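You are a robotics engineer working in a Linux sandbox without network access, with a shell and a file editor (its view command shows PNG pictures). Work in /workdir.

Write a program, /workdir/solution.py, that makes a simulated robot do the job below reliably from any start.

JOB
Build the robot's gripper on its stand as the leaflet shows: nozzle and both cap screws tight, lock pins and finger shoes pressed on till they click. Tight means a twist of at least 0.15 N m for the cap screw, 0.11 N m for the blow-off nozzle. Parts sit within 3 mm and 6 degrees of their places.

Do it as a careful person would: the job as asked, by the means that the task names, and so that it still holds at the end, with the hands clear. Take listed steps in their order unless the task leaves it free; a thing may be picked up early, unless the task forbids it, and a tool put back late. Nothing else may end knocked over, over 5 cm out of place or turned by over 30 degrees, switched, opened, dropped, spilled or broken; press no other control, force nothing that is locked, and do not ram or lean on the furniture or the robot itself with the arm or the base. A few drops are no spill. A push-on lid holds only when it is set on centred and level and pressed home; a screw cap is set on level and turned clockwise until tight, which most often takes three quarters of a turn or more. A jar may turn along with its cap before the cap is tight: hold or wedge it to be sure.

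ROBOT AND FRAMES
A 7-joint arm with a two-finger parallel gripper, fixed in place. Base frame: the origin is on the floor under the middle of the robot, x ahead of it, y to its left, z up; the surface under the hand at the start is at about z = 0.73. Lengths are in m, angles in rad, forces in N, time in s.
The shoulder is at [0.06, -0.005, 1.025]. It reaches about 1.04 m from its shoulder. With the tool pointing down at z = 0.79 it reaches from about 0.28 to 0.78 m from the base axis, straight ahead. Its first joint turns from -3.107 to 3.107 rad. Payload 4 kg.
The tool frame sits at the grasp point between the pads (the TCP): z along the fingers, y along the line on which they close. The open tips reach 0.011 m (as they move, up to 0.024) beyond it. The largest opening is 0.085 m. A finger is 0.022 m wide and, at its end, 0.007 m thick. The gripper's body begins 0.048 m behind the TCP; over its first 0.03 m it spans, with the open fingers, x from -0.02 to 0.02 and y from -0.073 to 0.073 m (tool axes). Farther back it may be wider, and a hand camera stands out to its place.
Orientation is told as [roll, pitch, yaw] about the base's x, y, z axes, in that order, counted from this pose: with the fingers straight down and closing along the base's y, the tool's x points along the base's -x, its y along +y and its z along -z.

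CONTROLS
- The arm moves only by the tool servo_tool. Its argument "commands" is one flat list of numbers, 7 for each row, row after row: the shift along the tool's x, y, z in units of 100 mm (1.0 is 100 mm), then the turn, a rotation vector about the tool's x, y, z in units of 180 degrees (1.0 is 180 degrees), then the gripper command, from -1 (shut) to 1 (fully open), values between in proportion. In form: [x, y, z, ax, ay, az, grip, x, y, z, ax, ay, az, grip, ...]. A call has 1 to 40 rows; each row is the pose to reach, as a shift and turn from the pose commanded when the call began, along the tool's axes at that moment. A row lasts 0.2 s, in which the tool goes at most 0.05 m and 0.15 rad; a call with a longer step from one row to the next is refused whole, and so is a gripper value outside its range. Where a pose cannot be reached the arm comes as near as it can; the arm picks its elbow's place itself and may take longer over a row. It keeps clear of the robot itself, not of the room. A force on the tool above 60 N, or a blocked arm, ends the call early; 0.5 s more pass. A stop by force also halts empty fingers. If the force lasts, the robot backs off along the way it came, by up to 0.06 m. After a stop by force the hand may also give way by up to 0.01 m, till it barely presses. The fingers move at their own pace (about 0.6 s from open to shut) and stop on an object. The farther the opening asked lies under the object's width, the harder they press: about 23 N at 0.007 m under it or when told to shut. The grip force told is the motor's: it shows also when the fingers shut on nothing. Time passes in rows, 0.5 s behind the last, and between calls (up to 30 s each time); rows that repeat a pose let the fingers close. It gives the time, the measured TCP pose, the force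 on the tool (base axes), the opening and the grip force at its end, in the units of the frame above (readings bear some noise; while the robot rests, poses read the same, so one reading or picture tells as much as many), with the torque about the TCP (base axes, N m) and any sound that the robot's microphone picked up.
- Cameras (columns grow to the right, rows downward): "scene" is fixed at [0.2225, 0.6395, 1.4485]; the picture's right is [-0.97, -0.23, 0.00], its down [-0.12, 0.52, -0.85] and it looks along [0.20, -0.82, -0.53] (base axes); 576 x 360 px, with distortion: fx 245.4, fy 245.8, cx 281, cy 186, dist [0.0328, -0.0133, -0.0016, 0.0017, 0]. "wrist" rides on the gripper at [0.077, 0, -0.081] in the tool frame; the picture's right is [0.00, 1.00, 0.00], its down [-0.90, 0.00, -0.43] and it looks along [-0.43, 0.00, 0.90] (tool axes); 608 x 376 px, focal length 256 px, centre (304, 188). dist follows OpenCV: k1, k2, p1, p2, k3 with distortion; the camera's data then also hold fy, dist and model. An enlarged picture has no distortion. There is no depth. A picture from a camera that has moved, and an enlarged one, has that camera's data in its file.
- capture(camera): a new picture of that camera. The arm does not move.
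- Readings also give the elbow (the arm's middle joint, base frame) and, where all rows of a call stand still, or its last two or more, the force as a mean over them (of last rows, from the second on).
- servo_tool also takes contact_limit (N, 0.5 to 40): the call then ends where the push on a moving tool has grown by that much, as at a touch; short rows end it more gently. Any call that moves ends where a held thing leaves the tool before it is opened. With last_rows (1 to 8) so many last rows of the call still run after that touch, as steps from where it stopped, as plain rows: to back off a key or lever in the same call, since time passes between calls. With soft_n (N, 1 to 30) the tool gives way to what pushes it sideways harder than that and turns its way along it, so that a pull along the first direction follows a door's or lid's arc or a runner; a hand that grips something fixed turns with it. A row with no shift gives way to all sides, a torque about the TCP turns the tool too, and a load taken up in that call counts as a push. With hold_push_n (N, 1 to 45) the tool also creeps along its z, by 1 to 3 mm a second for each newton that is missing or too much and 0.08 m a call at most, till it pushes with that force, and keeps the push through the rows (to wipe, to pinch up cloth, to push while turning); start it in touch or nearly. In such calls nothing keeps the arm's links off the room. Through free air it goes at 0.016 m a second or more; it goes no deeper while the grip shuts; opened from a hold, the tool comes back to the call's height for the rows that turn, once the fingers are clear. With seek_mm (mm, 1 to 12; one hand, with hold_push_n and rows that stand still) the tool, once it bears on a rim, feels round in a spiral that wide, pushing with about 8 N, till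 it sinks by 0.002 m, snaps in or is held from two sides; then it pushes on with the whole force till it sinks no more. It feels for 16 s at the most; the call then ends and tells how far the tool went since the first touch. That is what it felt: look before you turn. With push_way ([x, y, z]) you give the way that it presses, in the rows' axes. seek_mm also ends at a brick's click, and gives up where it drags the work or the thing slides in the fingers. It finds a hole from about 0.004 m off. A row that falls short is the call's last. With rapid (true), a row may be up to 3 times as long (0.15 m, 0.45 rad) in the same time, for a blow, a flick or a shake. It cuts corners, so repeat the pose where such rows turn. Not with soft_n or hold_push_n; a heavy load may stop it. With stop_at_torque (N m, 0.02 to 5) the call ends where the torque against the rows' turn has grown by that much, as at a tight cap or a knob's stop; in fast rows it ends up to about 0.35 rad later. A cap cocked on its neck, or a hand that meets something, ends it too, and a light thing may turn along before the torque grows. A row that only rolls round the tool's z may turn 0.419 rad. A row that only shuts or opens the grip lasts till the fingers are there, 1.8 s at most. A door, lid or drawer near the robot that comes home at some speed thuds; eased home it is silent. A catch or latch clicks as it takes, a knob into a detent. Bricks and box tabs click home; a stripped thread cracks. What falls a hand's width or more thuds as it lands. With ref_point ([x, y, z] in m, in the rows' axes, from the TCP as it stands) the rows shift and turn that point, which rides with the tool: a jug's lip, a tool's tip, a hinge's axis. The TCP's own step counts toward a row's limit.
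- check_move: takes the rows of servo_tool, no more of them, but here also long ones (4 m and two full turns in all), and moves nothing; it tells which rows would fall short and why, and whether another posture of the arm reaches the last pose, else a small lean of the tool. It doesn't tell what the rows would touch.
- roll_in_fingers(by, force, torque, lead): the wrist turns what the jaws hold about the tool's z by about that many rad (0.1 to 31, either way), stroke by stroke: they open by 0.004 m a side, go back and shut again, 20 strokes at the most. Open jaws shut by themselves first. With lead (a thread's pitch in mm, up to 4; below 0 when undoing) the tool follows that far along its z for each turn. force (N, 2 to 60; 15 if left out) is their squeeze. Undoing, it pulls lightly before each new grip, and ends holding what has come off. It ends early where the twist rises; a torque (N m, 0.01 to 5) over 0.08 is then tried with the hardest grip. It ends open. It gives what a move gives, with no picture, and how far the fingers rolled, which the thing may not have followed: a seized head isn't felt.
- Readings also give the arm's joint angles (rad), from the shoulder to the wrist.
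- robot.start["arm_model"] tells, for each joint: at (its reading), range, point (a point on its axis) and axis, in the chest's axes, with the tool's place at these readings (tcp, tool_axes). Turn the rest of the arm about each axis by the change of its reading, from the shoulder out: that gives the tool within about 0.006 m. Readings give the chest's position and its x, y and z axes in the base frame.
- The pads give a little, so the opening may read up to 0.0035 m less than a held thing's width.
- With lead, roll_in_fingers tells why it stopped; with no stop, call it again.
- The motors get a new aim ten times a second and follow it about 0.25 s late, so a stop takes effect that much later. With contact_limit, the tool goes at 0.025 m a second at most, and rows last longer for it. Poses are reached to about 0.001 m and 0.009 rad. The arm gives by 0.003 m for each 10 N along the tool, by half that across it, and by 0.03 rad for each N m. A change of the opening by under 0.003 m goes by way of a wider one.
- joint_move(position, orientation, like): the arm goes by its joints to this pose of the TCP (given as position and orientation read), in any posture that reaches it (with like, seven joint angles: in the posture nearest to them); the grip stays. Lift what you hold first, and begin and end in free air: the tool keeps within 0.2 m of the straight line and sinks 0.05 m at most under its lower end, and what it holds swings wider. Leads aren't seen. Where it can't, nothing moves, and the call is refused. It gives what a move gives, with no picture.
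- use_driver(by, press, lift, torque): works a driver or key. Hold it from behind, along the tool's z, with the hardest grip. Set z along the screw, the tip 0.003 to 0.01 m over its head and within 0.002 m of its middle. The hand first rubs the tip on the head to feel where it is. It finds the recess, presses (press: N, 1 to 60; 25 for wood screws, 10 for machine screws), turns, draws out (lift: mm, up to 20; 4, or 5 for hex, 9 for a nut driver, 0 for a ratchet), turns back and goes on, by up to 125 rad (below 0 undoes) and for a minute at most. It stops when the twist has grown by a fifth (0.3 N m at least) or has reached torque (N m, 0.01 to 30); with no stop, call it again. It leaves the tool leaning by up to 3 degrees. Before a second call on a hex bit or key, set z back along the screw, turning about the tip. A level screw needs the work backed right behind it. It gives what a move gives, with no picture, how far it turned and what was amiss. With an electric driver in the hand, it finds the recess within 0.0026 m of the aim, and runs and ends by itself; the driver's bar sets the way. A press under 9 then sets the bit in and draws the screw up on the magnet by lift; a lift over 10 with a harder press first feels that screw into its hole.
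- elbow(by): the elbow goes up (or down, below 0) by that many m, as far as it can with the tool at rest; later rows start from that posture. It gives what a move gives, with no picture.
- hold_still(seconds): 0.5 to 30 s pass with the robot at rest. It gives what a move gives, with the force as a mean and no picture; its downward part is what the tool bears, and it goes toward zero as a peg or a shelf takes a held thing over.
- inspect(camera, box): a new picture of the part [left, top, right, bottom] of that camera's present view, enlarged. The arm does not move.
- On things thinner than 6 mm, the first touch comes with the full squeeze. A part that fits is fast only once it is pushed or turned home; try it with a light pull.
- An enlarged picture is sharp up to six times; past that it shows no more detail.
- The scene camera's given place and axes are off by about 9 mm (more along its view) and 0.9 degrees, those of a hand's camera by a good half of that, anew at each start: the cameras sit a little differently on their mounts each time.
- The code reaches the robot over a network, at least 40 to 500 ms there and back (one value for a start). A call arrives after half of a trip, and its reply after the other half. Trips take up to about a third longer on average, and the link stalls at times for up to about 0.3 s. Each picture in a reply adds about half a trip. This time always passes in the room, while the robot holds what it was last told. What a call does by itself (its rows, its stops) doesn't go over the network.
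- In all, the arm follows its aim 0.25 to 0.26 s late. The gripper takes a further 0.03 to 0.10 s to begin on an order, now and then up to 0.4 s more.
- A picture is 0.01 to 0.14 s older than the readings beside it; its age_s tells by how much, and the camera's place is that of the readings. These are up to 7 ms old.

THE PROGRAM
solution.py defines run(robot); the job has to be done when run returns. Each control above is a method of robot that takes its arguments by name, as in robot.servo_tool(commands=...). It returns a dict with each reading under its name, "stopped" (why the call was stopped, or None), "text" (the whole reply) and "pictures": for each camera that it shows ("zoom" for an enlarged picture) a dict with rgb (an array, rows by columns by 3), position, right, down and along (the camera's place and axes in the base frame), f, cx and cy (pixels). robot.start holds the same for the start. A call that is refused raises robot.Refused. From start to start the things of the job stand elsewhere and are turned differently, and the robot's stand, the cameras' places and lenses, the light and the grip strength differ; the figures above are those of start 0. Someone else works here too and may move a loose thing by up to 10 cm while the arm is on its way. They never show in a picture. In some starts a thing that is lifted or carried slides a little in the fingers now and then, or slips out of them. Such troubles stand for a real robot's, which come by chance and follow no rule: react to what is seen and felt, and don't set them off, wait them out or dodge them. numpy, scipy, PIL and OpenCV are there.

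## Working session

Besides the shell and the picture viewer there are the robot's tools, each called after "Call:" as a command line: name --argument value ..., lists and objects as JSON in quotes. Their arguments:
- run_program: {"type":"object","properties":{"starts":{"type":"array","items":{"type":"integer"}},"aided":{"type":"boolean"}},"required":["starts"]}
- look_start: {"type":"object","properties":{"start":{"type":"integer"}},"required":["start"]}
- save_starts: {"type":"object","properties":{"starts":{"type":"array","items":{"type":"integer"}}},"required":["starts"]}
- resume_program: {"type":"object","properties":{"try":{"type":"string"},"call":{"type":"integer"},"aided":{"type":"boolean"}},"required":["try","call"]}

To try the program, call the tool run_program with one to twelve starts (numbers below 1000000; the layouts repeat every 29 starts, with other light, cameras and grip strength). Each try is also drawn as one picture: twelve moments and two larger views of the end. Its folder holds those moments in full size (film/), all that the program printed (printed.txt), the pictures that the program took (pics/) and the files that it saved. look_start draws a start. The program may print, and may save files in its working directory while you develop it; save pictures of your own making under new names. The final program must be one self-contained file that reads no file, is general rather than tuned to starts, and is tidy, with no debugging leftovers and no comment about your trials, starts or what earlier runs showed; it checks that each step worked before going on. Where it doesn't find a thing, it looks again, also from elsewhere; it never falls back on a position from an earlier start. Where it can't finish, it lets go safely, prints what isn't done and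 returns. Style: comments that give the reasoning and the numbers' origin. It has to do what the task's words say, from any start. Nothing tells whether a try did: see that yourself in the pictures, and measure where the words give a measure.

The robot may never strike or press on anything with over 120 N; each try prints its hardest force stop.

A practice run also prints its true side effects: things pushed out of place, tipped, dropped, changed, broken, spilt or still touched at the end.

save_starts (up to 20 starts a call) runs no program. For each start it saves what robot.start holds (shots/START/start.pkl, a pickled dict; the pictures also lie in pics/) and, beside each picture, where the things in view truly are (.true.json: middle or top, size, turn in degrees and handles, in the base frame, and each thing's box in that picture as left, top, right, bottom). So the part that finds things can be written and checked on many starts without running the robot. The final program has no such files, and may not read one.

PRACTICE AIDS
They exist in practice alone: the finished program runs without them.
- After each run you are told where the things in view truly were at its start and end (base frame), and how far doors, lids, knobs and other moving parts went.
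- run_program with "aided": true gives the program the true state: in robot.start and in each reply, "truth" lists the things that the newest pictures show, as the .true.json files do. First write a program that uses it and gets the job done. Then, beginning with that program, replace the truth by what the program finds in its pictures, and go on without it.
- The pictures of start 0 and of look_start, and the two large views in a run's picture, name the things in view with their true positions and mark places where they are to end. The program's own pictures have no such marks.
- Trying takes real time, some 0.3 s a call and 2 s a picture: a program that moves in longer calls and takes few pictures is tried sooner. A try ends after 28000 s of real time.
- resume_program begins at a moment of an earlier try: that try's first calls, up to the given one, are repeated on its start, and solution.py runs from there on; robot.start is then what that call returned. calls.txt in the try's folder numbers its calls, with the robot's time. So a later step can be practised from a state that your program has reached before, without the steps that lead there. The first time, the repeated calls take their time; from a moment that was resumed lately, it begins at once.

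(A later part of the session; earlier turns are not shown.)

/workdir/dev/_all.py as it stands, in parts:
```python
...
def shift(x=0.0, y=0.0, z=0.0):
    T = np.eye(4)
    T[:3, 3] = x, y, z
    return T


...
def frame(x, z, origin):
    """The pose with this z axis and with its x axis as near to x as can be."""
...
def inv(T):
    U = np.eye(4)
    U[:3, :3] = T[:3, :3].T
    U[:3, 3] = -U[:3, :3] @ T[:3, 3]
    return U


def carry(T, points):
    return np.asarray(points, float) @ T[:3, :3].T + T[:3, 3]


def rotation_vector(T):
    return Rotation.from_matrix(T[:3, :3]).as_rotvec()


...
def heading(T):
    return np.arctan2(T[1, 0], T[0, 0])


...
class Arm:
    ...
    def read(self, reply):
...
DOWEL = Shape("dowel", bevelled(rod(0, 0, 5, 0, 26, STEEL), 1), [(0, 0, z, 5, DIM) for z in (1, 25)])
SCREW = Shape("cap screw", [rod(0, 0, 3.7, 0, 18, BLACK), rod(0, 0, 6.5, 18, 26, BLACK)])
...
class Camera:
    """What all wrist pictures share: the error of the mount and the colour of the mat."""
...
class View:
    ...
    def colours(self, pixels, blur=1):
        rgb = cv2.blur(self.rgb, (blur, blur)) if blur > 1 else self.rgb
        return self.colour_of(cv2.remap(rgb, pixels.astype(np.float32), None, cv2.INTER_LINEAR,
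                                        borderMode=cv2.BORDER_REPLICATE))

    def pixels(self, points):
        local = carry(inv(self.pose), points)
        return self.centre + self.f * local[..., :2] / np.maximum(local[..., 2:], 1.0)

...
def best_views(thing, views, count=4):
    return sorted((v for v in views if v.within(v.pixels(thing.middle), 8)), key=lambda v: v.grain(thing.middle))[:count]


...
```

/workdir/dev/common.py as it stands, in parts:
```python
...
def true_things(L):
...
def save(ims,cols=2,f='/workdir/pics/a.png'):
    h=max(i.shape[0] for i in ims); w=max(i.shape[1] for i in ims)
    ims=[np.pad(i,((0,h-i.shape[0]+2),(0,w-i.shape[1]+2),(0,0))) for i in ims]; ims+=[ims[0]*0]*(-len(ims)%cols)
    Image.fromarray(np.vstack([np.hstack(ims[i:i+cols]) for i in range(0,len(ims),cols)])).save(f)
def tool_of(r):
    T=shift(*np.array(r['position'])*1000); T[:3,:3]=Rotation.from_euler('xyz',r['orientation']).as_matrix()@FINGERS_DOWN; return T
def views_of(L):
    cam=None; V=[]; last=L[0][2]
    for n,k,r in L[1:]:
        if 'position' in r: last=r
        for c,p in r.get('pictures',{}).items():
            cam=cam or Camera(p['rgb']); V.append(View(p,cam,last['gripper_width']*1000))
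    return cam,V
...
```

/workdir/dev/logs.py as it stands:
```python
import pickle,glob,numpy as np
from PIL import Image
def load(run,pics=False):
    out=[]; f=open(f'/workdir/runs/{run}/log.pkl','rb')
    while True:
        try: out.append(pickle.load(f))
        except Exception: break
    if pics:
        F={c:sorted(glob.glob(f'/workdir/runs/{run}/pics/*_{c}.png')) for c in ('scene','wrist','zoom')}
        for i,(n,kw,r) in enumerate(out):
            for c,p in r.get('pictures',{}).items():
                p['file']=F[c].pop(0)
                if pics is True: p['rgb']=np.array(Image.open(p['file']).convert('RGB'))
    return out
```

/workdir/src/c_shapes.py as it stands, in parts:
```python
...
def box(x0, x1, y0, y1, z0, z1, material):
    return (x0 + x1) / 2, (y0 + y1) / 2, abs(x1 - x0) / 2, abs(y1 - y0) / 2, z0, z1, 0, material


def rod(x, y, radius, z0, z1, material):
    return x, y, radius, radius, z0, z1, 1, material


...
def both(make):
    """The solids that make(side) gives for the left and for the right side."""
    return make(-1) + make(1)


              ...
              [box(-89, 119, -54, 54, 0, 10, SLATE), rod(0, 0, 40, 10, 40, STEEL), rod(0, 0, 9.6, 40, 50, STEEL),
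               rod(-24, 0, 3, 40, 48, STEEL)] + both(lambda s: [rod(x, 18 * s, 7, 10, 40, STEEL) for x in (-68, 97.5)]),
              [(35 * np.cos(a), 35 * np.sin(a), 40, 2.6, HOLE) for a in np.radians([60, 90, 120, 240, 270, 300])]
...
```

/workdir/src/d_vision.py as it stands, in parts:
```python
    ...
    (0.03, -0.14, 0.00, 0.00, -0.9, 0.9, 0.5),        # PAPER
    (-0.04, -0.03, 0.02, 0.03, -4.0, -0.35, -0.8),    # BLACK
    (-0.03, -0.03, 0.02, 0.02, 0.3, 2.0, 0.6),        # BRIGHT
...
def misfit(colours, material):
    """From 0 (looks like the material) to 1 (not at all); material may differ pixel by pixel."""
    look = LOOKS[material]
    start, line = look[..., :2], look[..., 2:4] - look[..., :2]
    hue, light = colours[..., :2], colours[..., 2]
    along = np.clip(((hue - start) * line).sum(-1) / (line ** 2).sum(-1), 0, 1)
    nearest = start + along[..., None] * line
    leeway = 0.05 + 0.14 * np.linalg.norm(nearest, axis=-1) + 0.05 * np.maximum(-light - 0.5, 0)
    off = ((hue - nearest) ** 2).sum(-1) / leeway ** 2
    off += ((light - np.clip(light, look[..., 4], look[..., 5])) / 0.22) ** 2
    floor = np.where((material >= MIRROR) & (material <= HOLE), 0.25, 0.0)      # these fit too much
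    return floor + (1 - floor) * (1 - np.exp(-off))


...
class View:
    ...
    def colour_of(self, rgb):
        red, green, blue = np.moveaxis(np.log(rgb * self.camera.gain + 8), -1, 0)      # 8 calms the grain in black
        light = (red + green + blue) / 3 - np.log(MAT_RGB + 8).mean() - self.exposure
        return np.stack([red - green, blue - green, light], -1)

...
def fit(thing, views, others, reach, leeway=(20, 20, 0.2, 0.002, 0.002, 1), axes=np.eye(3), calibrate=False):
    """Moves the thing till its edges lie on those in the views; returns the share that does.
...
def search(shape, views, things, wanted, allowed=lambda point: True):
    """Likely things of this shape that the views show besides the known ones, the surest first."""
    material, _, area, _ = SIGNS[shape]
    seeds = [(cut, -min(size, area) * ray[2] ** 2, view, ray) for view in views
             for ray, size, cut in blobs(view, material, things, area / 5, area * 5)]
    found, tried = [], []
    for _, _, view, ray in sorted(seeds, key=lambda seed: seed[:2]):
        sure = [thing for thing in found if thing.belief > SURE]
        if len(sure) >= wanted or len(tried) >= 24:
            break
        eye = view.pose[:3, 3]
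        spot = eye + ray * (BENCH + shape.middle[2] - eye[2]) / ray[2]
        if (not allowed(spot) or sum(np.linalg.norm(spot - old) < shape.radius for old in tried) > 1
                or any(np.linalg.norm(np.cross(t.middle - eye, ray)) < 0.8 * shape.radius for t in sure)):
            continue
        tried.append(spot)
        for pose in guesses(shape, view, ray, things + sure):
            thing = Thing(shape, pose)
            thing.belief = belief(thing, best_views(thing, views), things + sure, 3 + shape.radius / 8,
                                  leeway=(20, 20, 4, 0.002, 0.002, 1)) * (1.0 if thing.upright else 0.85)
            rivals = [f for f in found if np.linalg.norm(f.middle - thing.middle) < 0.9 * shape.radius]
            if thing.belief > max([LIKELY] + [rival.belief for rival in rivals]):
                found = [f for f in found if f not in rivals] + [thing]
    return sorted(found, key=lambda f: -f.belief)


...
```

```bash
cd /workdir/dev; OMP_NUM_THREADS=1 python3 v5.py DOWEL:9 DOWEL:28 SCREW:7 SCREW:23 PIN:21 | cut -c1-230; python3 - <<'E'
exec(open('common.py').read())
import pickle
CAL=pickle.load(open('/workdir/dev/cal.pkl','rb'))
for s,sh in ((7,SCREW),(23,SCREW),(28,DOWEL),(9,DOWEL)):
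    L=load(f'016_start{s}',True); TH=true_things(L); cam,V=views_of(L); cam.error=CAL[s]; print(s,cam.gain)
    for t in TH:
        if t.shape is sh:
            p=t.centre+(0,0,0 if t.tilt>5 else 13); t.pose=shift(*p-t.middle)@t.pose
            print('  ',[(v.colours(v.pixels(p[None,None]))[0,0].round(2).tolist(),round(v.exposure,2)) for v in best_views(t,V,3)])
E
```

```text
DOWEL:9 tilt 0 edges 0.69 explains 0.70 [[126], [340]] [[(2, 1)], [(3, 1)]]
DOWEL:9 tilt 0 edges 0.66 explains 0.55 [[129], [135], [133], [126]] [[(15, 1), (1, 1)], [(15, 1), (1, 1)], [(14, 1), (1, 1)], [(15, 1), (2, 1)]]
DOWEL:28 tilt 0 edges 0.74 explains 0.43 [[], []] []
DOWEL:28 tilt 0 edges 0.53 explains 0.40 [[], [86], [], []] [[(11, 1), (1, 1), (23, 0), (23, 0), (13, 0), (13, 0)]]
SCREW:7 tilt 79 edges 0.21 explains -0.21 [[34], [78], []] [[(2, 0)], [(9, 1), (3, 0), (10, -1)]]
SCREW:7 tilt 0 edges 0.70 explains 0.33 [[57, 60], [312], [426], [188]] [[(2, 1), (10, 1), (21, 0), (12, 0), (3, -1), (13, 0)], [(2, 1), (11, 1), (12, -1), (2, -1), (21, 0), (18, 0)], [(10, 1), (3, 1), (20, 0), (19, 0), (9, 0), (1
SCREW:23 tilt 0 edges 0.53 explains 0.08 [[172], [47, 63], [166], []] [[(14, 1), (2, 1), (15, -1), (3, -1)], [(16, 1), (2, 1)], [(15, 1), (16, -1), (2, 1), (5, -1), (23, 0)]]
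SCREW:23 tilt 0 edges 0.53 explains 0.42 [[264], [208], [217, 30], [153]] [[(2, 1), (9, -1), (15, 0), (17, 0)], [(2, 1), (4, -1)], [(2, 1), (16, 0), (16, 0), (7, -1)], [(0, 1), (3, -1)]]
PIN:21 tilt 0 edges 0.69 explains 0.55 [[342], [772]] [[(1, 1), (11, 0), (14, 0), (3, -1)], [(2, 1), (29, 0), (30, 0), (18, -1)]]
PIN:21 tilt 0 edges 0.18 explains 0.66 [[477], [399], [356], [472]] [[(1, 1), (19, 0), (18, 0), (7, -1)], [(1, 1), (14, 0), (11, 0), (3, -1)], [(1, 1), (18, 0), (17, 0), (8, -1)], [(2, 1), (22, 0), (22, 0), (10, -1)]]
7 [1.06 1.13 1.25]
   [([0.11999999731779099, -0.05000000074505806, -1.840000033378601], -0.18), ([0.09000000357627869, -0.019999999552965164, -1.7599999904632568], -0.05), ([-0.10000000149011612, -0.49000000953674316, -2.049999952316284], 0.03)]
   [([0.019999999552965164, 0.019999999552965164, -0.25999999046325684], -0.15), ([0.11999999731779099, -0.05000000074505806, -1.8899999856948853], -0.13), ([0.05000000074505806, 0.03999999910593033, -0.6499999761581421], -0.06)]
23 [0.93 0.95 1.  ]
   [([0.009999999776482582, 0.05000000074505806, -0.4399999976158142], -0.06), ([-0.019999999552965164, 0.03999999910593033, -0.6600000262260437], -0.01), ([-0.05000000074505806, 0.2199999988079071, -1.440000057220459], 0.02)]
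   [([0.009999999776482582, 0.05000000074505806, -0.38999998569488525], -0.02), ([0.019999999552965164, 0.0, -1.2000000476837158], -0.12), ([0.009999999776482582, 0.029999999329447746, -0.3499999940395355], -0.12)]
28 [0.71 0.71 0.76]
   [([-0.009999999776482582, 0.07000000029802322, 0.800000011920929], -0.2), ([-0.05999999865889549, -0.10000000149011612, -0.2199999988079071], 0.03)]
   [([-0.0, 0.07000000029802322, 0.550000011920929], 0.05), ([0.019999999552965164, -0.009999999776482582, 0.7099999785423279], -0.24), ([0.0, 0.07000000029802322, 0.7400000095367432], -0.14)]
9 [0.82 0.83 0.87]
   [([0.009999999776482582, 0.0, 0.7900000214576721], -0.13), ([-0.019999999552965164, 0.019999999552965164, 0.6700000166893005], 0.01)]
   [([0.0, 0.0, 0.7599999904632568], -0.1), ([-0.009999999776482582, 0.03999999910593033, 0.7599999904632568], -0.02), ([0.009999999776482582, -0.019999999552965164, 0.6100000143051147], -0.08)]
```

```bash
cd /workdir; python3 - <<'E'
s=open('src/d_vision.py').read()
s=s.replace('''        red, green, blue = np.moveaxis(np.log(rgb * self.camera.gain + 8), -1, 0)      # 8 calms the grain in black
''','''        scaled = np.minimum(rgb * self.camera.gain, 255 * self.camera.gain.min())       # burnt-out white stays white
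        red, green, blue = np.moveaxis(np.log(scaled + 8), -1, 0)                       # 8 calms the grain in black
''')
s=s.replace('+ 0.05 * np.maximum(-light - 0.5, 0)','+ 0.12 * np.maximum(-light - 0.5, 0)')
s=s.replace('(-0.04, -0.03, 0.02, 0.03, -4.0, -0.35, -0.8),    # BLACK','(-0.04, -0.03, 0.02, 0.05, -4.0, -0.3, -0.8),     # BLACK')
s=s.replace('(1.0 if thing.upright else 0.85)','(1.0 if thing.upright else 0.75)')
open('src/d_vision.py','w').write(s)
E
cd dev; python3 - <<'E'
exec(open('common.py').read())
import pickle
CAL=pickle.load(open('/workdir/dev/cal.pkl','rb')); ims=[]
for s in (22,24):
    L=load(f'016_start{s}',True); TH=true_things(L); cam,V=views_of(L); cam.error=CAL[s]; fit(TH[0],V[1:7],[],4)
    g=np.dstack([*np.meshgrid(np.arange(-100,130,.4),np.arange(65,-65,-.4)),np.full((325,575),10.)])
    im=cv2.remap(V[4].rgb,V[4].pixels(carry(TH[0].pose,g)).astype(np.float32),None,cv2.INTER_CUBIC)
    for x in range(-100,130,20): cv2.putText(im,str(x),(int((x+100)/.4),322),0,.3,(255,0,255)); im[305:313,int((x+100)/.4)]=(255,0,255)
    for y in range(-60,61,10): cv2.putText(im,str(y),(0,int((65-y)/.4)+3),0,.3,(255,0,255))
    ims.append(im)
save(ims,2)
E
```

```text
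(no output)
```

View /workdir/pics/a.png

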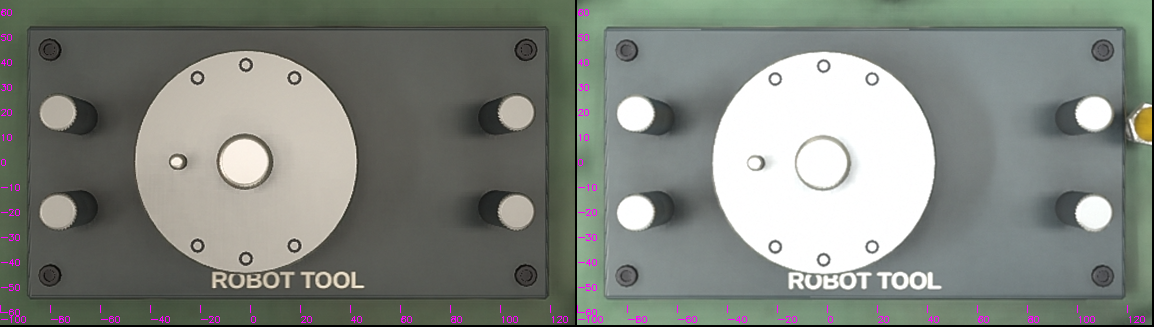

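```bash
cd /workdir; python3 - <<'E'
s=open('src/c_shapes.py').read()
s=s.replace('''rod(-24, 0, 3, 40, 48, STEEL)] + both(''','''rod(-24, 0, 3, 40, 48, STEEL), box(-18, 48, -51.5, -42, 10, 10.1, MIRROR)]         # the last is lettering
              + both(''')
open('src/c_shapes.py','w').write(s)
E
cat dev/m1.py dev/m2.py dev/m3.py; grep -n "def " dev/base.py; cut -c1-260 runs/011_start1/printed.txt | head -60
```

```text
from meas import *
S=(0.61578,-0.00482)
save([ortho(A['stand'][3],S,-90,10,(-100,130),(-60,60)),ortho(A['stand'][3],S,-90,40,(-100,130),(-45,45)),ortho(A['plate'][0],(0.487,-0.42),37,14,(-115,115),(-35,35))])
b=B['body']; o=((0.588,-0.236),81)
for n,ob in dict(pegL=[(b[0],(235,236)),(b[1],(956-608,308)),(b[2],(271,596-376)),(b[3],(1000-608,640-376))],
  pegR=[(b[0],(387,237)),(b[1],(963-608,221)),(b[2],(276,683-376)),(b[3],(856-608,617-376))],
  holeR=[(b[0],(459,235)),(b[1],(967-608,148)),(b[3],(782-608,585-376))],
  holeL=[(b[0],(164,234)),(b[1],(954-608,327)),(b[2],(270,522-376))],
  sensR=[(b[0],(389,125)),(b[1],(843-608,143)),(b[2],(378,621-376))],
  sensL=[(b[0],(235,124)),(b[1],(853-608,245)),(b[2],(390,519-376))],
  earR=[(b[0],(510,229)),(b[3],(713-608,464-376))],
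  earRc=[(b[0],(543,270)),(b[3],(676-608,417-376))],
  bodyc=[(b[0],(485,304)),(b[3],(765-608,508-376)),(b[1],(1051-608,102))],
  jawc=[(b[0],(498,291)),(b[3],(749-608,551-376)),(b[1],(1037-608,121))],
  ).items(): print(n,*tri(ob,*o))
from meas import *
b=B['body']; y=81; c=np.array([0.588,-0.236])+Rz(np.radians(y))[:2,:2]@[0,0.0105]
def h(*a): 
    m=max(i.shape[0] for i in a); return np.hstack([np.pad(i,((0,m-i.shape[0]),(0,4),(0,0))) for i in a])
save([h(ortho(b[0],c,y,8,(50,85),(-30,30),6),ortho(b[0],c,y,26,(5,45),(-50,-10),6),ortho(b[0],c,y,40,(-60,-20),(-30,30),6),ortho(b[0],c,y,46,(-10,60),(-30,30),6)),
  h(ortho(b[3],c,y,22,(-85,85),(-5,60),6,vert=True)),
  h(ortho(b[1],c,y+90,52,(-50,30),(-5,60),6,vert=True),ortho(b[2],c,y+90,-52,(-50,30),(-5,60),6,vert=True)),
  h(ortho(b[1],c,y+90,35,(-50,30),(-5,60),6,vert=True),ortho(b[3],c,y,15,(-70,0),(-5,60),6,vert=True))])
f=A['finger']; c=(0.415,-0.054); y=178
save([h(ortho(f[1],c,y,12,(-25,25),(-20,20),7),ortho(f[1],c,y,44,(-25,25),(-20,20),7),ortho(f[1],c,y,56,(-25,25),(-20,20),7)),
 h(ortho(f[2],c,y,12,(-25,25),(-5,60),7,vert=True),ortho(f[2],c,y,8,(-25,25),(-5,60),7,vert=True),ortho(f[3],c,y+90,19,(-25,25),(-5,60),7,vert=True)),
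 h(ortho(A['pin'][3],(0.494,0.068),np.degrees(1.8)+90,0,(-15,15),(-5,50),7,vert=True),ortho(A['sensor'][0],(0.719,0.208),np.degrees(1.5)+90,0,(-15,15),(-5,50),7,vert=True),ortho(B['dowel'][1],(0.593,0.122),np.degrees(0.2)+90,0,(-15,15),(-5,50),7,vert=True),ortho(A['screw'][0],(0.714,0.325),0,5,(-20,20),(-20,20),7),ortho(A['nozzle'][1],(0.653,0.169),np.degrees(1.5)+90,0,(-15,15),(15,110),4,vert=True))],'pics/b.png')
from meas import *
ims=[]
for i,(axis,off) in ((2,(0,0)),(0,(1,0)),(1,(1,0))):
    p=B['hand'][i]; c=Cam(p); s=2.5
    U,V=np.meshgrid(np.arange(-110,130,1/s),np.arange(-220,40,1/s))
    L=np.zeros(U.shape+(3,)); L[...,axis]=U; L[...,2]=V
    uv=c.px(L/1000@p['R'].T+p['tcp']).astype(np.float32)
    im=cv2.remap(((c.rgb/255)**0.5*255).astype(np.uint8),uv[...,0],uv[...,1],cv2.INTER_CUBIC); o=im.copy()
    for x in range(-220,200,20):
        u=int((x+110)*s); cv2.line(o,(u,0),(u,2000),(255,0,0),1); v=int((x+220)*s); cv2.line(o,(0,v),(3000,v),(255,0,0),1)
        for q in (im,o): cv2.putText(q,str(x),(u+1,10),0,0.35,(0,0,255)); cv2.putText(q,str(x),(1,v-1),0,0.35,(0,0,255))
    ims.append((im*0.65+o*0.35).astype(np.uint8)); print((c.o-p['tcp'])@p['R']*1000)
Image.fromarray(np.hstack(ims)).save('pics/a.png')
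4:def rpy(o): return Rot.from_euler('xyz', o).as_matrix() @ R0
5:def to_rpy(R): return Rot.from_matrix(R @ R0).as_euler('xyz')
6:def rv(v): return cv2.Rodrigues(np.asarray(v,float))[0]
7:def lg(R): return Rot.from_matrix(R).as_rotvec()
8:def Rz(a): return rv([0,0,a])
10:    def __init__(s, start):
15:    def fk(s,q):
21:    def ik(s,p,R,q0=None):
33:    def __init__(s, robot):
35:    def take(s, r):
37:    def sync(s): s.p=s.mp.copy(); s.R=s.mR.copy()
38:    def rows(s, p, R, g, step=0.04, astep=0.14, hold=0):
43:    def move(s, p, R=None, g=None, step=0.04, hold=0, **kw):
53:    def jump(s,p,R):
60:def view(a, robot, P, yaw, pitch, dist, size, full=False):
70:def tip(w): return 0.011-0.044+np.sqrt(0.0575**2-(0.037-(0.0854-w)/2)**2)
71:def G(w): return float(np.clip(w/0.085*2-1,-1,1))
72:def brief(r):
grasp time: 15.6 | position: [0.6134, -0.0347, 0.7901] | contact_force: [-1.2, -2.0, 12.1] | mean force: [-2.11, -2.77, 13.7] | wrist_torque: [-0.03, 0.09, 0.0] | gripper_width: 0.0 | grip_force: 18.8
 lifted time: 19.5 | position: [0.6101, -0.0322, 0.9301] | contact_force: [-0.3, 0.7, 0.3] | mean force: [-0.18, -0.2, 0.68] | wrist_torque: [-0.04, 0.0, -0.02] | gripper_width: 0.0 | grip_force: 23.2
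 down: left -3.9 time: 26.0 | position: [0.4706, -0.0499, 0.7691] | contact_force: [1.6, 0.6, -0.1] | wrist_torque: [0.01, -0.02, 0.0] | gripper_width: 0.0 | grip_force: 22.9
 left (array([ 1.  , -0.4 , -0.59]), array([-2. , -4. , -0.6]))
grasp time: 40.8 | position: [0.5862, -0.1886, 0.7532] | contact_force: [-0.8, 0.5, 0.2] | mean force: [0.25, 0.16, 0.33] | wrist_torque: [0.0, -0.19, -0.01] | gripper_width: 0.0538 | grip_force: 29.0
 lifted time: 44.7 | position: [0.5862, -0.1904, 0.9315] | contact_force: [0.3, -0.2, -4.0] | mean force: [-0.29, -0.2, -2.87] | wrist_torque: [0.01, 0.0, 0.04] | gripper_width: 0.0538 | grip_force: 28.8
 down: left 0.2 time: 56.3 | position: [0.6154, 0.0294, 0.7936] | contact_force: [0.4, -1.5, -3.6] | wrist_torque: [-0.01, -0.03, 0.01] | gripper_width: 0.0538 | grip_force: 28.9 | stopped in row 4: the force on the tool changed by as much as was asked; the co
 left (array([ 1.6,  0.5, -0.6]), array([ 0., -2., -9.]))
grasp time: 73.8 | position: [0.515, 0.04, 0.7706] | contact_force: [-0.6, 0.1, -0.1] | mean force: [0.16, -0.02, 0.17] | wrist_torque: [0.01, -0.02, 0.01] | gripper_width: 0.0094 | grip_force: 29.3
 lifted time: 77.5 | position: [0.5144, 0.0415, 0.9291] | contact_force: [0.2, 0.7, -0.3] | mean force: [-0.31, 0.23, 0.25] | wrist_torque: [0.0, -0.01, 0.01] | gripper_width: 0.0094 | grip_force: 28.4
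 down: left 9.7 time: 84.0 | position: [0.6047, 0.0835, 0.8222] | contact_force: [-0.4, -0.8, 0.3] | wrist_torque: [0.0, -0.01, -0.01] | gripper_width: 0.0094 | grip_force: 29.0 | stopped in row 3: the force on the tool changed by as much as was asked; the com
 seek: left 1.9 time: 86.7 | position: [0.6048, 0.0833, 0.8144] | contact_force: [0.2, 0.1, 0.2] | mean force: [-1.66, -0.53, 5.51] | wrist_torque: [0.0, 0.01, 0.01] | gripper_width: 0.0094 | grip_force: 29.5 | the tool went since the first touch: [0.0, -0.000
 left (array([ 0.5, -0.1, -0.3]), array([ 2., -2.,  0.]))
grasp time: 102.0 | position: [0.7055, 0.1585, 0.7709] | contact_force: [-1.1, -0.2, 1.0] | mean force: [0.06, 0.24, 0.3] | wrist_torque: [0.03, -0.02, 0.0] | gripper_width: 0.0099 | grip_force: 28.3
 lifted time: 105.9 | position: [0.7058, 0.1599, 0.9312] | contact_force: [-0.7, -1.2, -0.2] | mean force: [-0.25, -0.19, 0.35] | wrist_torque: [-0.01, 0.0, 0.0] | gripper_width: 0.0099 | grip_force: 28.9
 down: left 2.3 time: 113.2 | position: [0.6049, 0.0075, 0.8148] | contact_force: [0.6, 0.3, 1.1] | wrist_torque: [-0.01, -0.03, -0.03] | gripper_width: 0.0099 | grip_force: 28.9 | stopped in row 4: the force on the tool changed by as much as was asked; the co
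 seek: left 0.0 time: 130.7 | position: [0.6033, 0.0066, 0.8125] | contact_force: [3.8, 0.6, 6.0] | mean force: [-0.32, -0.2, 7.7] | wrist_torque: [0.06, -0.1, 0.01] | gripper_width: 0.0097 | grip_force: 28.6 | the tool went since the first touch: [-0.0016, -0
 left (array([-2.8, -0.5, -4.8]), array([-1., 14., -0.]))
grasp time: 149.9 | position: [0.5918, -0.3381, 0.7797] | contact_force: [-0.5, 0.4, 0.1] | mean force: [-0.26, 0.06, 0.2] | wrist_torque: [0.0, -0.05, 0.04] | gripper_width: 0.044 | grip_force: 29.0
 lifted time: 153.6 | position: [0.5912, -0.337, 0.9296] | contact_force: [-1.2, 0.2, -4.4] | mean force: [0.01, -0.17, -4.4] | wrist_torque: [0.01, 0.04, 0.02] | gripper_width: 0.044 | grip_force: 29.1
 down: left 0.5 time: 170.2 | position: [0.6156, 0.0445, 0.8336] | contact_force: [0.1, -0.3, -4.4] | wrist_torque: [0.03, 0.0, -0.02] | gripper_width: 0.044 | grip_force: 28.2 | stopped in row 5: the force on the tool changed by as much as was asked; the comm
 left (array([-0.4,  1.4, -1.3]), array([-0.,  0.,  2.]))
grasp time: 189.1 | position: [0.4689, -0.0506, 0.7738] | contact_force: [0.6, 0.2, 0.3] | mean force: [0.1, 0.04, 0.27] | wrist_torque: [0.01, 0.02, 0.03] | gripper_width: 0.0 | grip_force: 23.5
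 lifted time: 194.5 | position: [0.4709, -0.0497, 0.931] | contact_force: [0.1, 0.3, 0.6] | mean force: [-0.44, -0.03, 0.37] | wrist_torque: [-0.01, -0.01, 0.01] | gripper_width: 0.0 | grip_force: 23.4
 down: left -3.1 time: 205.4 | position: [0.6165, 0.1117, 0.8239] | contact_force: [-0.4, 0.6, -0.1] | wrist_torque: [0.02, 0.01, -0.01] | gripper_width: 0.0 | grip_force: 23.6
 left (array([1.3 , 0.9 , 0.21]), array([-0. ,  2. ,  0.2]))
grasp time: 224.1 | position: [0.5424, -0.0753, 0.7734] | contact_force: [-0.1, -0.4, 0.3] | mean force: [-0.02, 0.16, 0.36] | wrist_torque: [-0.03, 0.0, -0.05] | gripper_width: 0.013 | grip_force: 28.9
 lifted time: 227.9 | position: [0.5408, -0.0762, 0.9321] | contact_force: [0.3, 0.5, -0.2] | mean force: [-0.26, 0.04, 0.6] | wrist_torque: [0.0, 0.02, 0.02] | gripper_width: 0.013 | grip_force: 29.0
 down: left -0.7 time: 238.6 | position: [0.6147, -0.0209, 0.8263] | contact_force: [-0.1, -0.9, 0.6] | wrist_torque: [0.02, 0.02, 0.04] | gripper_width: 0.0113 | grip_force: 28.1 | stopped in row 4: the force on the tool changed by as much as was asked; the c
 left (array([1.7, 0.3, 0.4]), array([ 0., -2., -0.]))
[{'name': 'adapter plate', 'centre': [0.615, 0.029, 0.777], 'size': [0.193, 0.054, 0.014], 'yaw': -90.0, 'tilt': 0, 'foot_top_z': [0.77, 0.784]}, {'name': 'gripper body', 'centre': [0.604, 0.045, 0.81], 'size': [0.156, 0.066, 0.053], 'yaw': -90.0, 'tilt': 0, '
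```

```bash
cd /workdir/dev; python3 - <<'E'
exec(open('common.py').read())
import pickle
for s in range(0,29,3):
    d=pickle.load(open(f'/workdir/shots/{s}/start.pkl','rb')); p=d['pictures']['wrist']
    C=inv(tool_of(d))@frame(p['right'],p['along'],np.array(p['position'])*1000)
    print(s,p['rgb'].shape,round(p['f'],1),p['cx'],p['cy'],C[:3,3],C[:3,2],p.get('dist'),np.round(d['position'],2))
print(d.keys())
L=load('016_start6'); print(L[-1][2].keys(), L[-1][2]['text'][:300]); print(L[-2][2]['text'])
E
grep -h -o "sound[^|]*\|heard[^|]*" /workdir/runs/01[123]_start1/printed.txt | sort | uniq -c | head; cut -c1-700 /workdir/runs/012_start1/printed.txt | grep -i "turned\|rolled" | head -4
```

```text
0 (376, 608, 3) 256.5 304.0 188.0 [ 76.3    0.14 -81.4 ] [-0.43  0.    0.9 ] None [ 0.51 -0.2   1.05]
3 (376, 608, 3) 256.5 304.0 188.0 [ 77.4  -0.9 -81.6] [-0.43 -0.    0.9 ] None [ 0.5  -0.22  1.04]
6 (376, 608, 3) 256.5 304.0 188.0 [ 78.2   0.3 -81.1] [-0.43  0.    0.9 ] None [0.24 0.41 1.07]
9 (376, 608, 3) 256.5 304.0 188.0 [ 76.5   1.2 -81.6] [-0.43 -0.    0.9 ] None [0.36 0.29 1.03]
12 (376, 608, 3) 256.5 304.0 188.0 [ 76.4   0.5 -81.6] [-0.43 -0.    0.9 ] None [ 0.5  -0.06  1.05]
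15 (376, 608, 3) 256.5 304.0 188.0 [ 75.9  -0.3 -81.7] [-0.43 -0.    0.9 ] None [0.31 0.33 1.01]
18 (376, 608, 3) 256.5 304.0 188.0 [ 77.1  -0.7 -81.4] [-0.43  0.    0.9 ] None [ 0.36 -0.27  1.04]
21 (376, 608, 3) 256.5 304.0 188.0 [ 76.84  -1.02 -81.45] [-0.43  0.    0.9 ] None [ 0.55 -0.07  1.  ]
24 (376, 608, 3) 256.5 304.0 188.0 [ 76.6   1.  -81.3] [-0.43  0.    0.9 ] None [ 0.48 -0.26  1.02]
27 (376, 608, 3) 256.5 304.0 188.0 [ 76.7   1.1 -81.6] [-0.43 -0.    0.9 ] None [0.54 0.09 1.02]
dict_keys(['stopped', 'text', 'time', 'position', 'orientation', 'contact_force', 'wrist_torque', 'gripper_width', 'grip_force', 'joint angles', 'elbow', 'chest position', 'chest axes', 'pictures', 'arm_model'])
dict_keys(['stopped', 'text', '2.37 times; it has an f, cx and cy of its own', 'truth', 'pictures']) 2.37 times; it has an f, cx and cy of its own
time: 81.9
position: [0.7385, 0.3682, 1.0476]
orientation: [-0.131, 0.518, 3.082]
contact_force: [-0.7, 0.5, -0.4]
wrist_torque: [-0.03, 0.02, -0.01]
gripper_width: 0.0852
grip_force: 0.0
joint angles: [0.663, 0.826, 0.279, 0.744, -0.047, 1.08, -0.539]
elbow: [0.3091, 0.1869, 1.3067]
joints allow a turn about the tool's z of: [2.793, -3.84]
chest position: [0.0, 0.0002, 1.0247]
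chest axes: [[1.0, 0.0, 0.0], [0.0, 1.0, 0.0], [0.0, 0.0, 1.0]]
drive [0.0, 0.004, -3.14] time: 258.5 | p: [0.6155, -0.0209, 0.9372] | F: [0.4, 0.3, 0.2] | T: [0.02, -0.02, 0.01] | w: 0.0001 | grip_force: 22.6 | turned: 0.0 | stopped: shut, and nothing is held shut, and nothing is held
drive [0.0, 0.004, -3.14] time: 259.5 | p: [0.6155, -0.0209, 0.9372] | F: [0.0, -0.7, -0.4] | T: [0.01, 0.01, -0.02] | w: 0.0001 | grip_force: 22.9 | turned: 0.0 | stopped: shut, and nothing is held shut, and nothing is held
drive [0.0, 0.004, -3.14] time: 260.4 | p: [0.6155, -0.0209, 0.9372] | F: [-0.6, 0.4, 0.1] | T: [-0.02, 0.0, 0.01] | w: 0.0001 | grip_force: 23.0 | turned: 0.0 | stopped: shut, and nothing is held shut, and nothing is held
roll [0.0, -0.003, -0.342] time: 358.1 | p: [0.6151, -0.053, 0.8464] | F: [-0.2, -0.6, -0.2] | mean force: [-0.01, -0.19, 0.12] | T: [0.0, -0.06, 0.0] | w: 0.0296 | grip_force: 0.0 | fingers rolled: 16.057 | strokes: 6 None
```

```bash
cd /workdir/dev; python3 - <<'E'
exec(open('common.py').read())
for s in (6,9,21,24):
    L=load(f'016_start{s}',True); last=L[0][2]; o=[]
    for n,k,r in L:
        if 'position' in r: last=r
        for c,p in r.get('pictures',{}).items():
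            if c=='scene': continue
            C=frame(p['right'],p['along'],np.array(p['position'])*1000); T=tool_of(last)
            o.append(np.r_[(inv(T)@C)[:3,3],rotation_vector(inv(Camera.MOUNT)@inv(T)@C)*1000,heading(T)])
    o=np.array(o); print(s,'start',o[0]); print(o[1:9]); print('  std',o[1:].std(0))
E
```

```text
6 start [ 78.2    0.3  -81.1    1.3    0.8    0.03   3.14]
[[ 75.79  -0.05 -81.92  -1.49  -0.25  -1.44  -0.3 ]
 [ 76.3   -0.13 -81.74  -2.34  -0.92  -0.58   0.01]
 [ 76.26   0.82 -81.84   0.12   2.35   0.09  -1.  ]
 [ 76.28   0.62 -81.44  -1.71   2.33   0.25  -1.11]
 [ 76.17  -0.37 -81.79  -1.73  -1.03  -1.3    0.  ]
 [ 76.9   -0.98 -81.6    0.01  -0.88  -0.19   1.  ]
 [ 75.79  -0.09 -81.9   -0.09  -0.21  -1.3   -0.  ]
 [ 75.03  -0.17 -81.16  -1.08   0.98  -0.17   0.  ]]
  std [0.34 0.42 0.41 0.78 1.01 0.56 0.35]
9 start [ 76.5    1.2  -81.6    0.09  -0.8    0.69   3.14]
[[ 77.14  -0.96 -81.52  -0.17  -0.54   0.83  -0.3 ]
 [ 77.42  -0.86 -81.26  -0.11   0.23  -0.16  -0.04]
 [ 76.33  -1.1  -82.02   0.8    1.23   1.89  -1.  ]
 [ 76.34  -0.66 -81.42  -0.25  -0.21   1.34  -1.11]
 [ 76.96  -0.64 -80.61  -1.35  -0.16   1.71  -0.  ]
 [ 77.73   0.27 -81.44  -1.7    0.41   1.41   1.  ]
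 [ 77.58  -1.01 -81.87  -1.4   -0.43   0.99  -0.01]
 [ 77.71  -0.88 -81.34  -0.93   1.07   2.48   0.  ]]
  std [0.37 0.34 0.32 0.86 0.6  0.63 0.35]
21 start [ 76.84  -1.02 -81.45   1.1    1.07  -0.02  -3.14]
[[ 77.02   0.95 -81.44  -0.86  -1.15  -1.38  -0.3 ]
 [ 76.78   0.91 -81.64  -0.47  -1.29   0.86  -0.03]
 [ 77.4    0.31 -81.04  -1.5   -0.19   1.45  -1.  ]
 [ 77.47   0.17 -81.34  -0.31  -0.78  -0.24  -1.1 ]
 [ 77.11   1.02 -81.45  -0.39  -2.02   0.63   0.01]
 [ 76.49   0.44 -82.25   1.23  -1.05  -0.45   1.  ]
 [ 76.82   0.94 -81.7   -0.51  -1.42  -0.01   0.01]
 [ 77.07   1.09 -81.53   0.36  -2.23  -0.56   0.01]]
  std [0.22 0.28 0.3  0.8  0.59 0.78 0.35]
24 start [ 76.6    1.   -81.3   -0.31   0.1    0.53   3.14]
[[ 77.08  -0.91 -81.22  -0.37  -0.38   0.6   -0.3 ]
 [ 77.23  -1.25 -81.8    0.96  -0.2    0.88  -0.01]
 [ 76.76  -0.57 -81.9   -1.26  -0.6    0.89  -1.  ]
 [ 76.23  -1.05 -81.72   0.68   0.61   0.73  -1.11]
 [ 77.46  -0.88 -81.55   0.79  -1.43  -0.02  -0.  ]
 [ 77.79  -0.23 -81.03   0.51  -0.21  -0.66   1.  ]
 [ 77.4   -1.13 -81.46   0.05   0.38  -0.94  -0.  ]
 [ 77.13  -0.78 -81.18   0.95  -1.06  -0.14  -0.01]]
  std [0.32 0.24 0.22 0.56 0.52 0.68 0.35]
```

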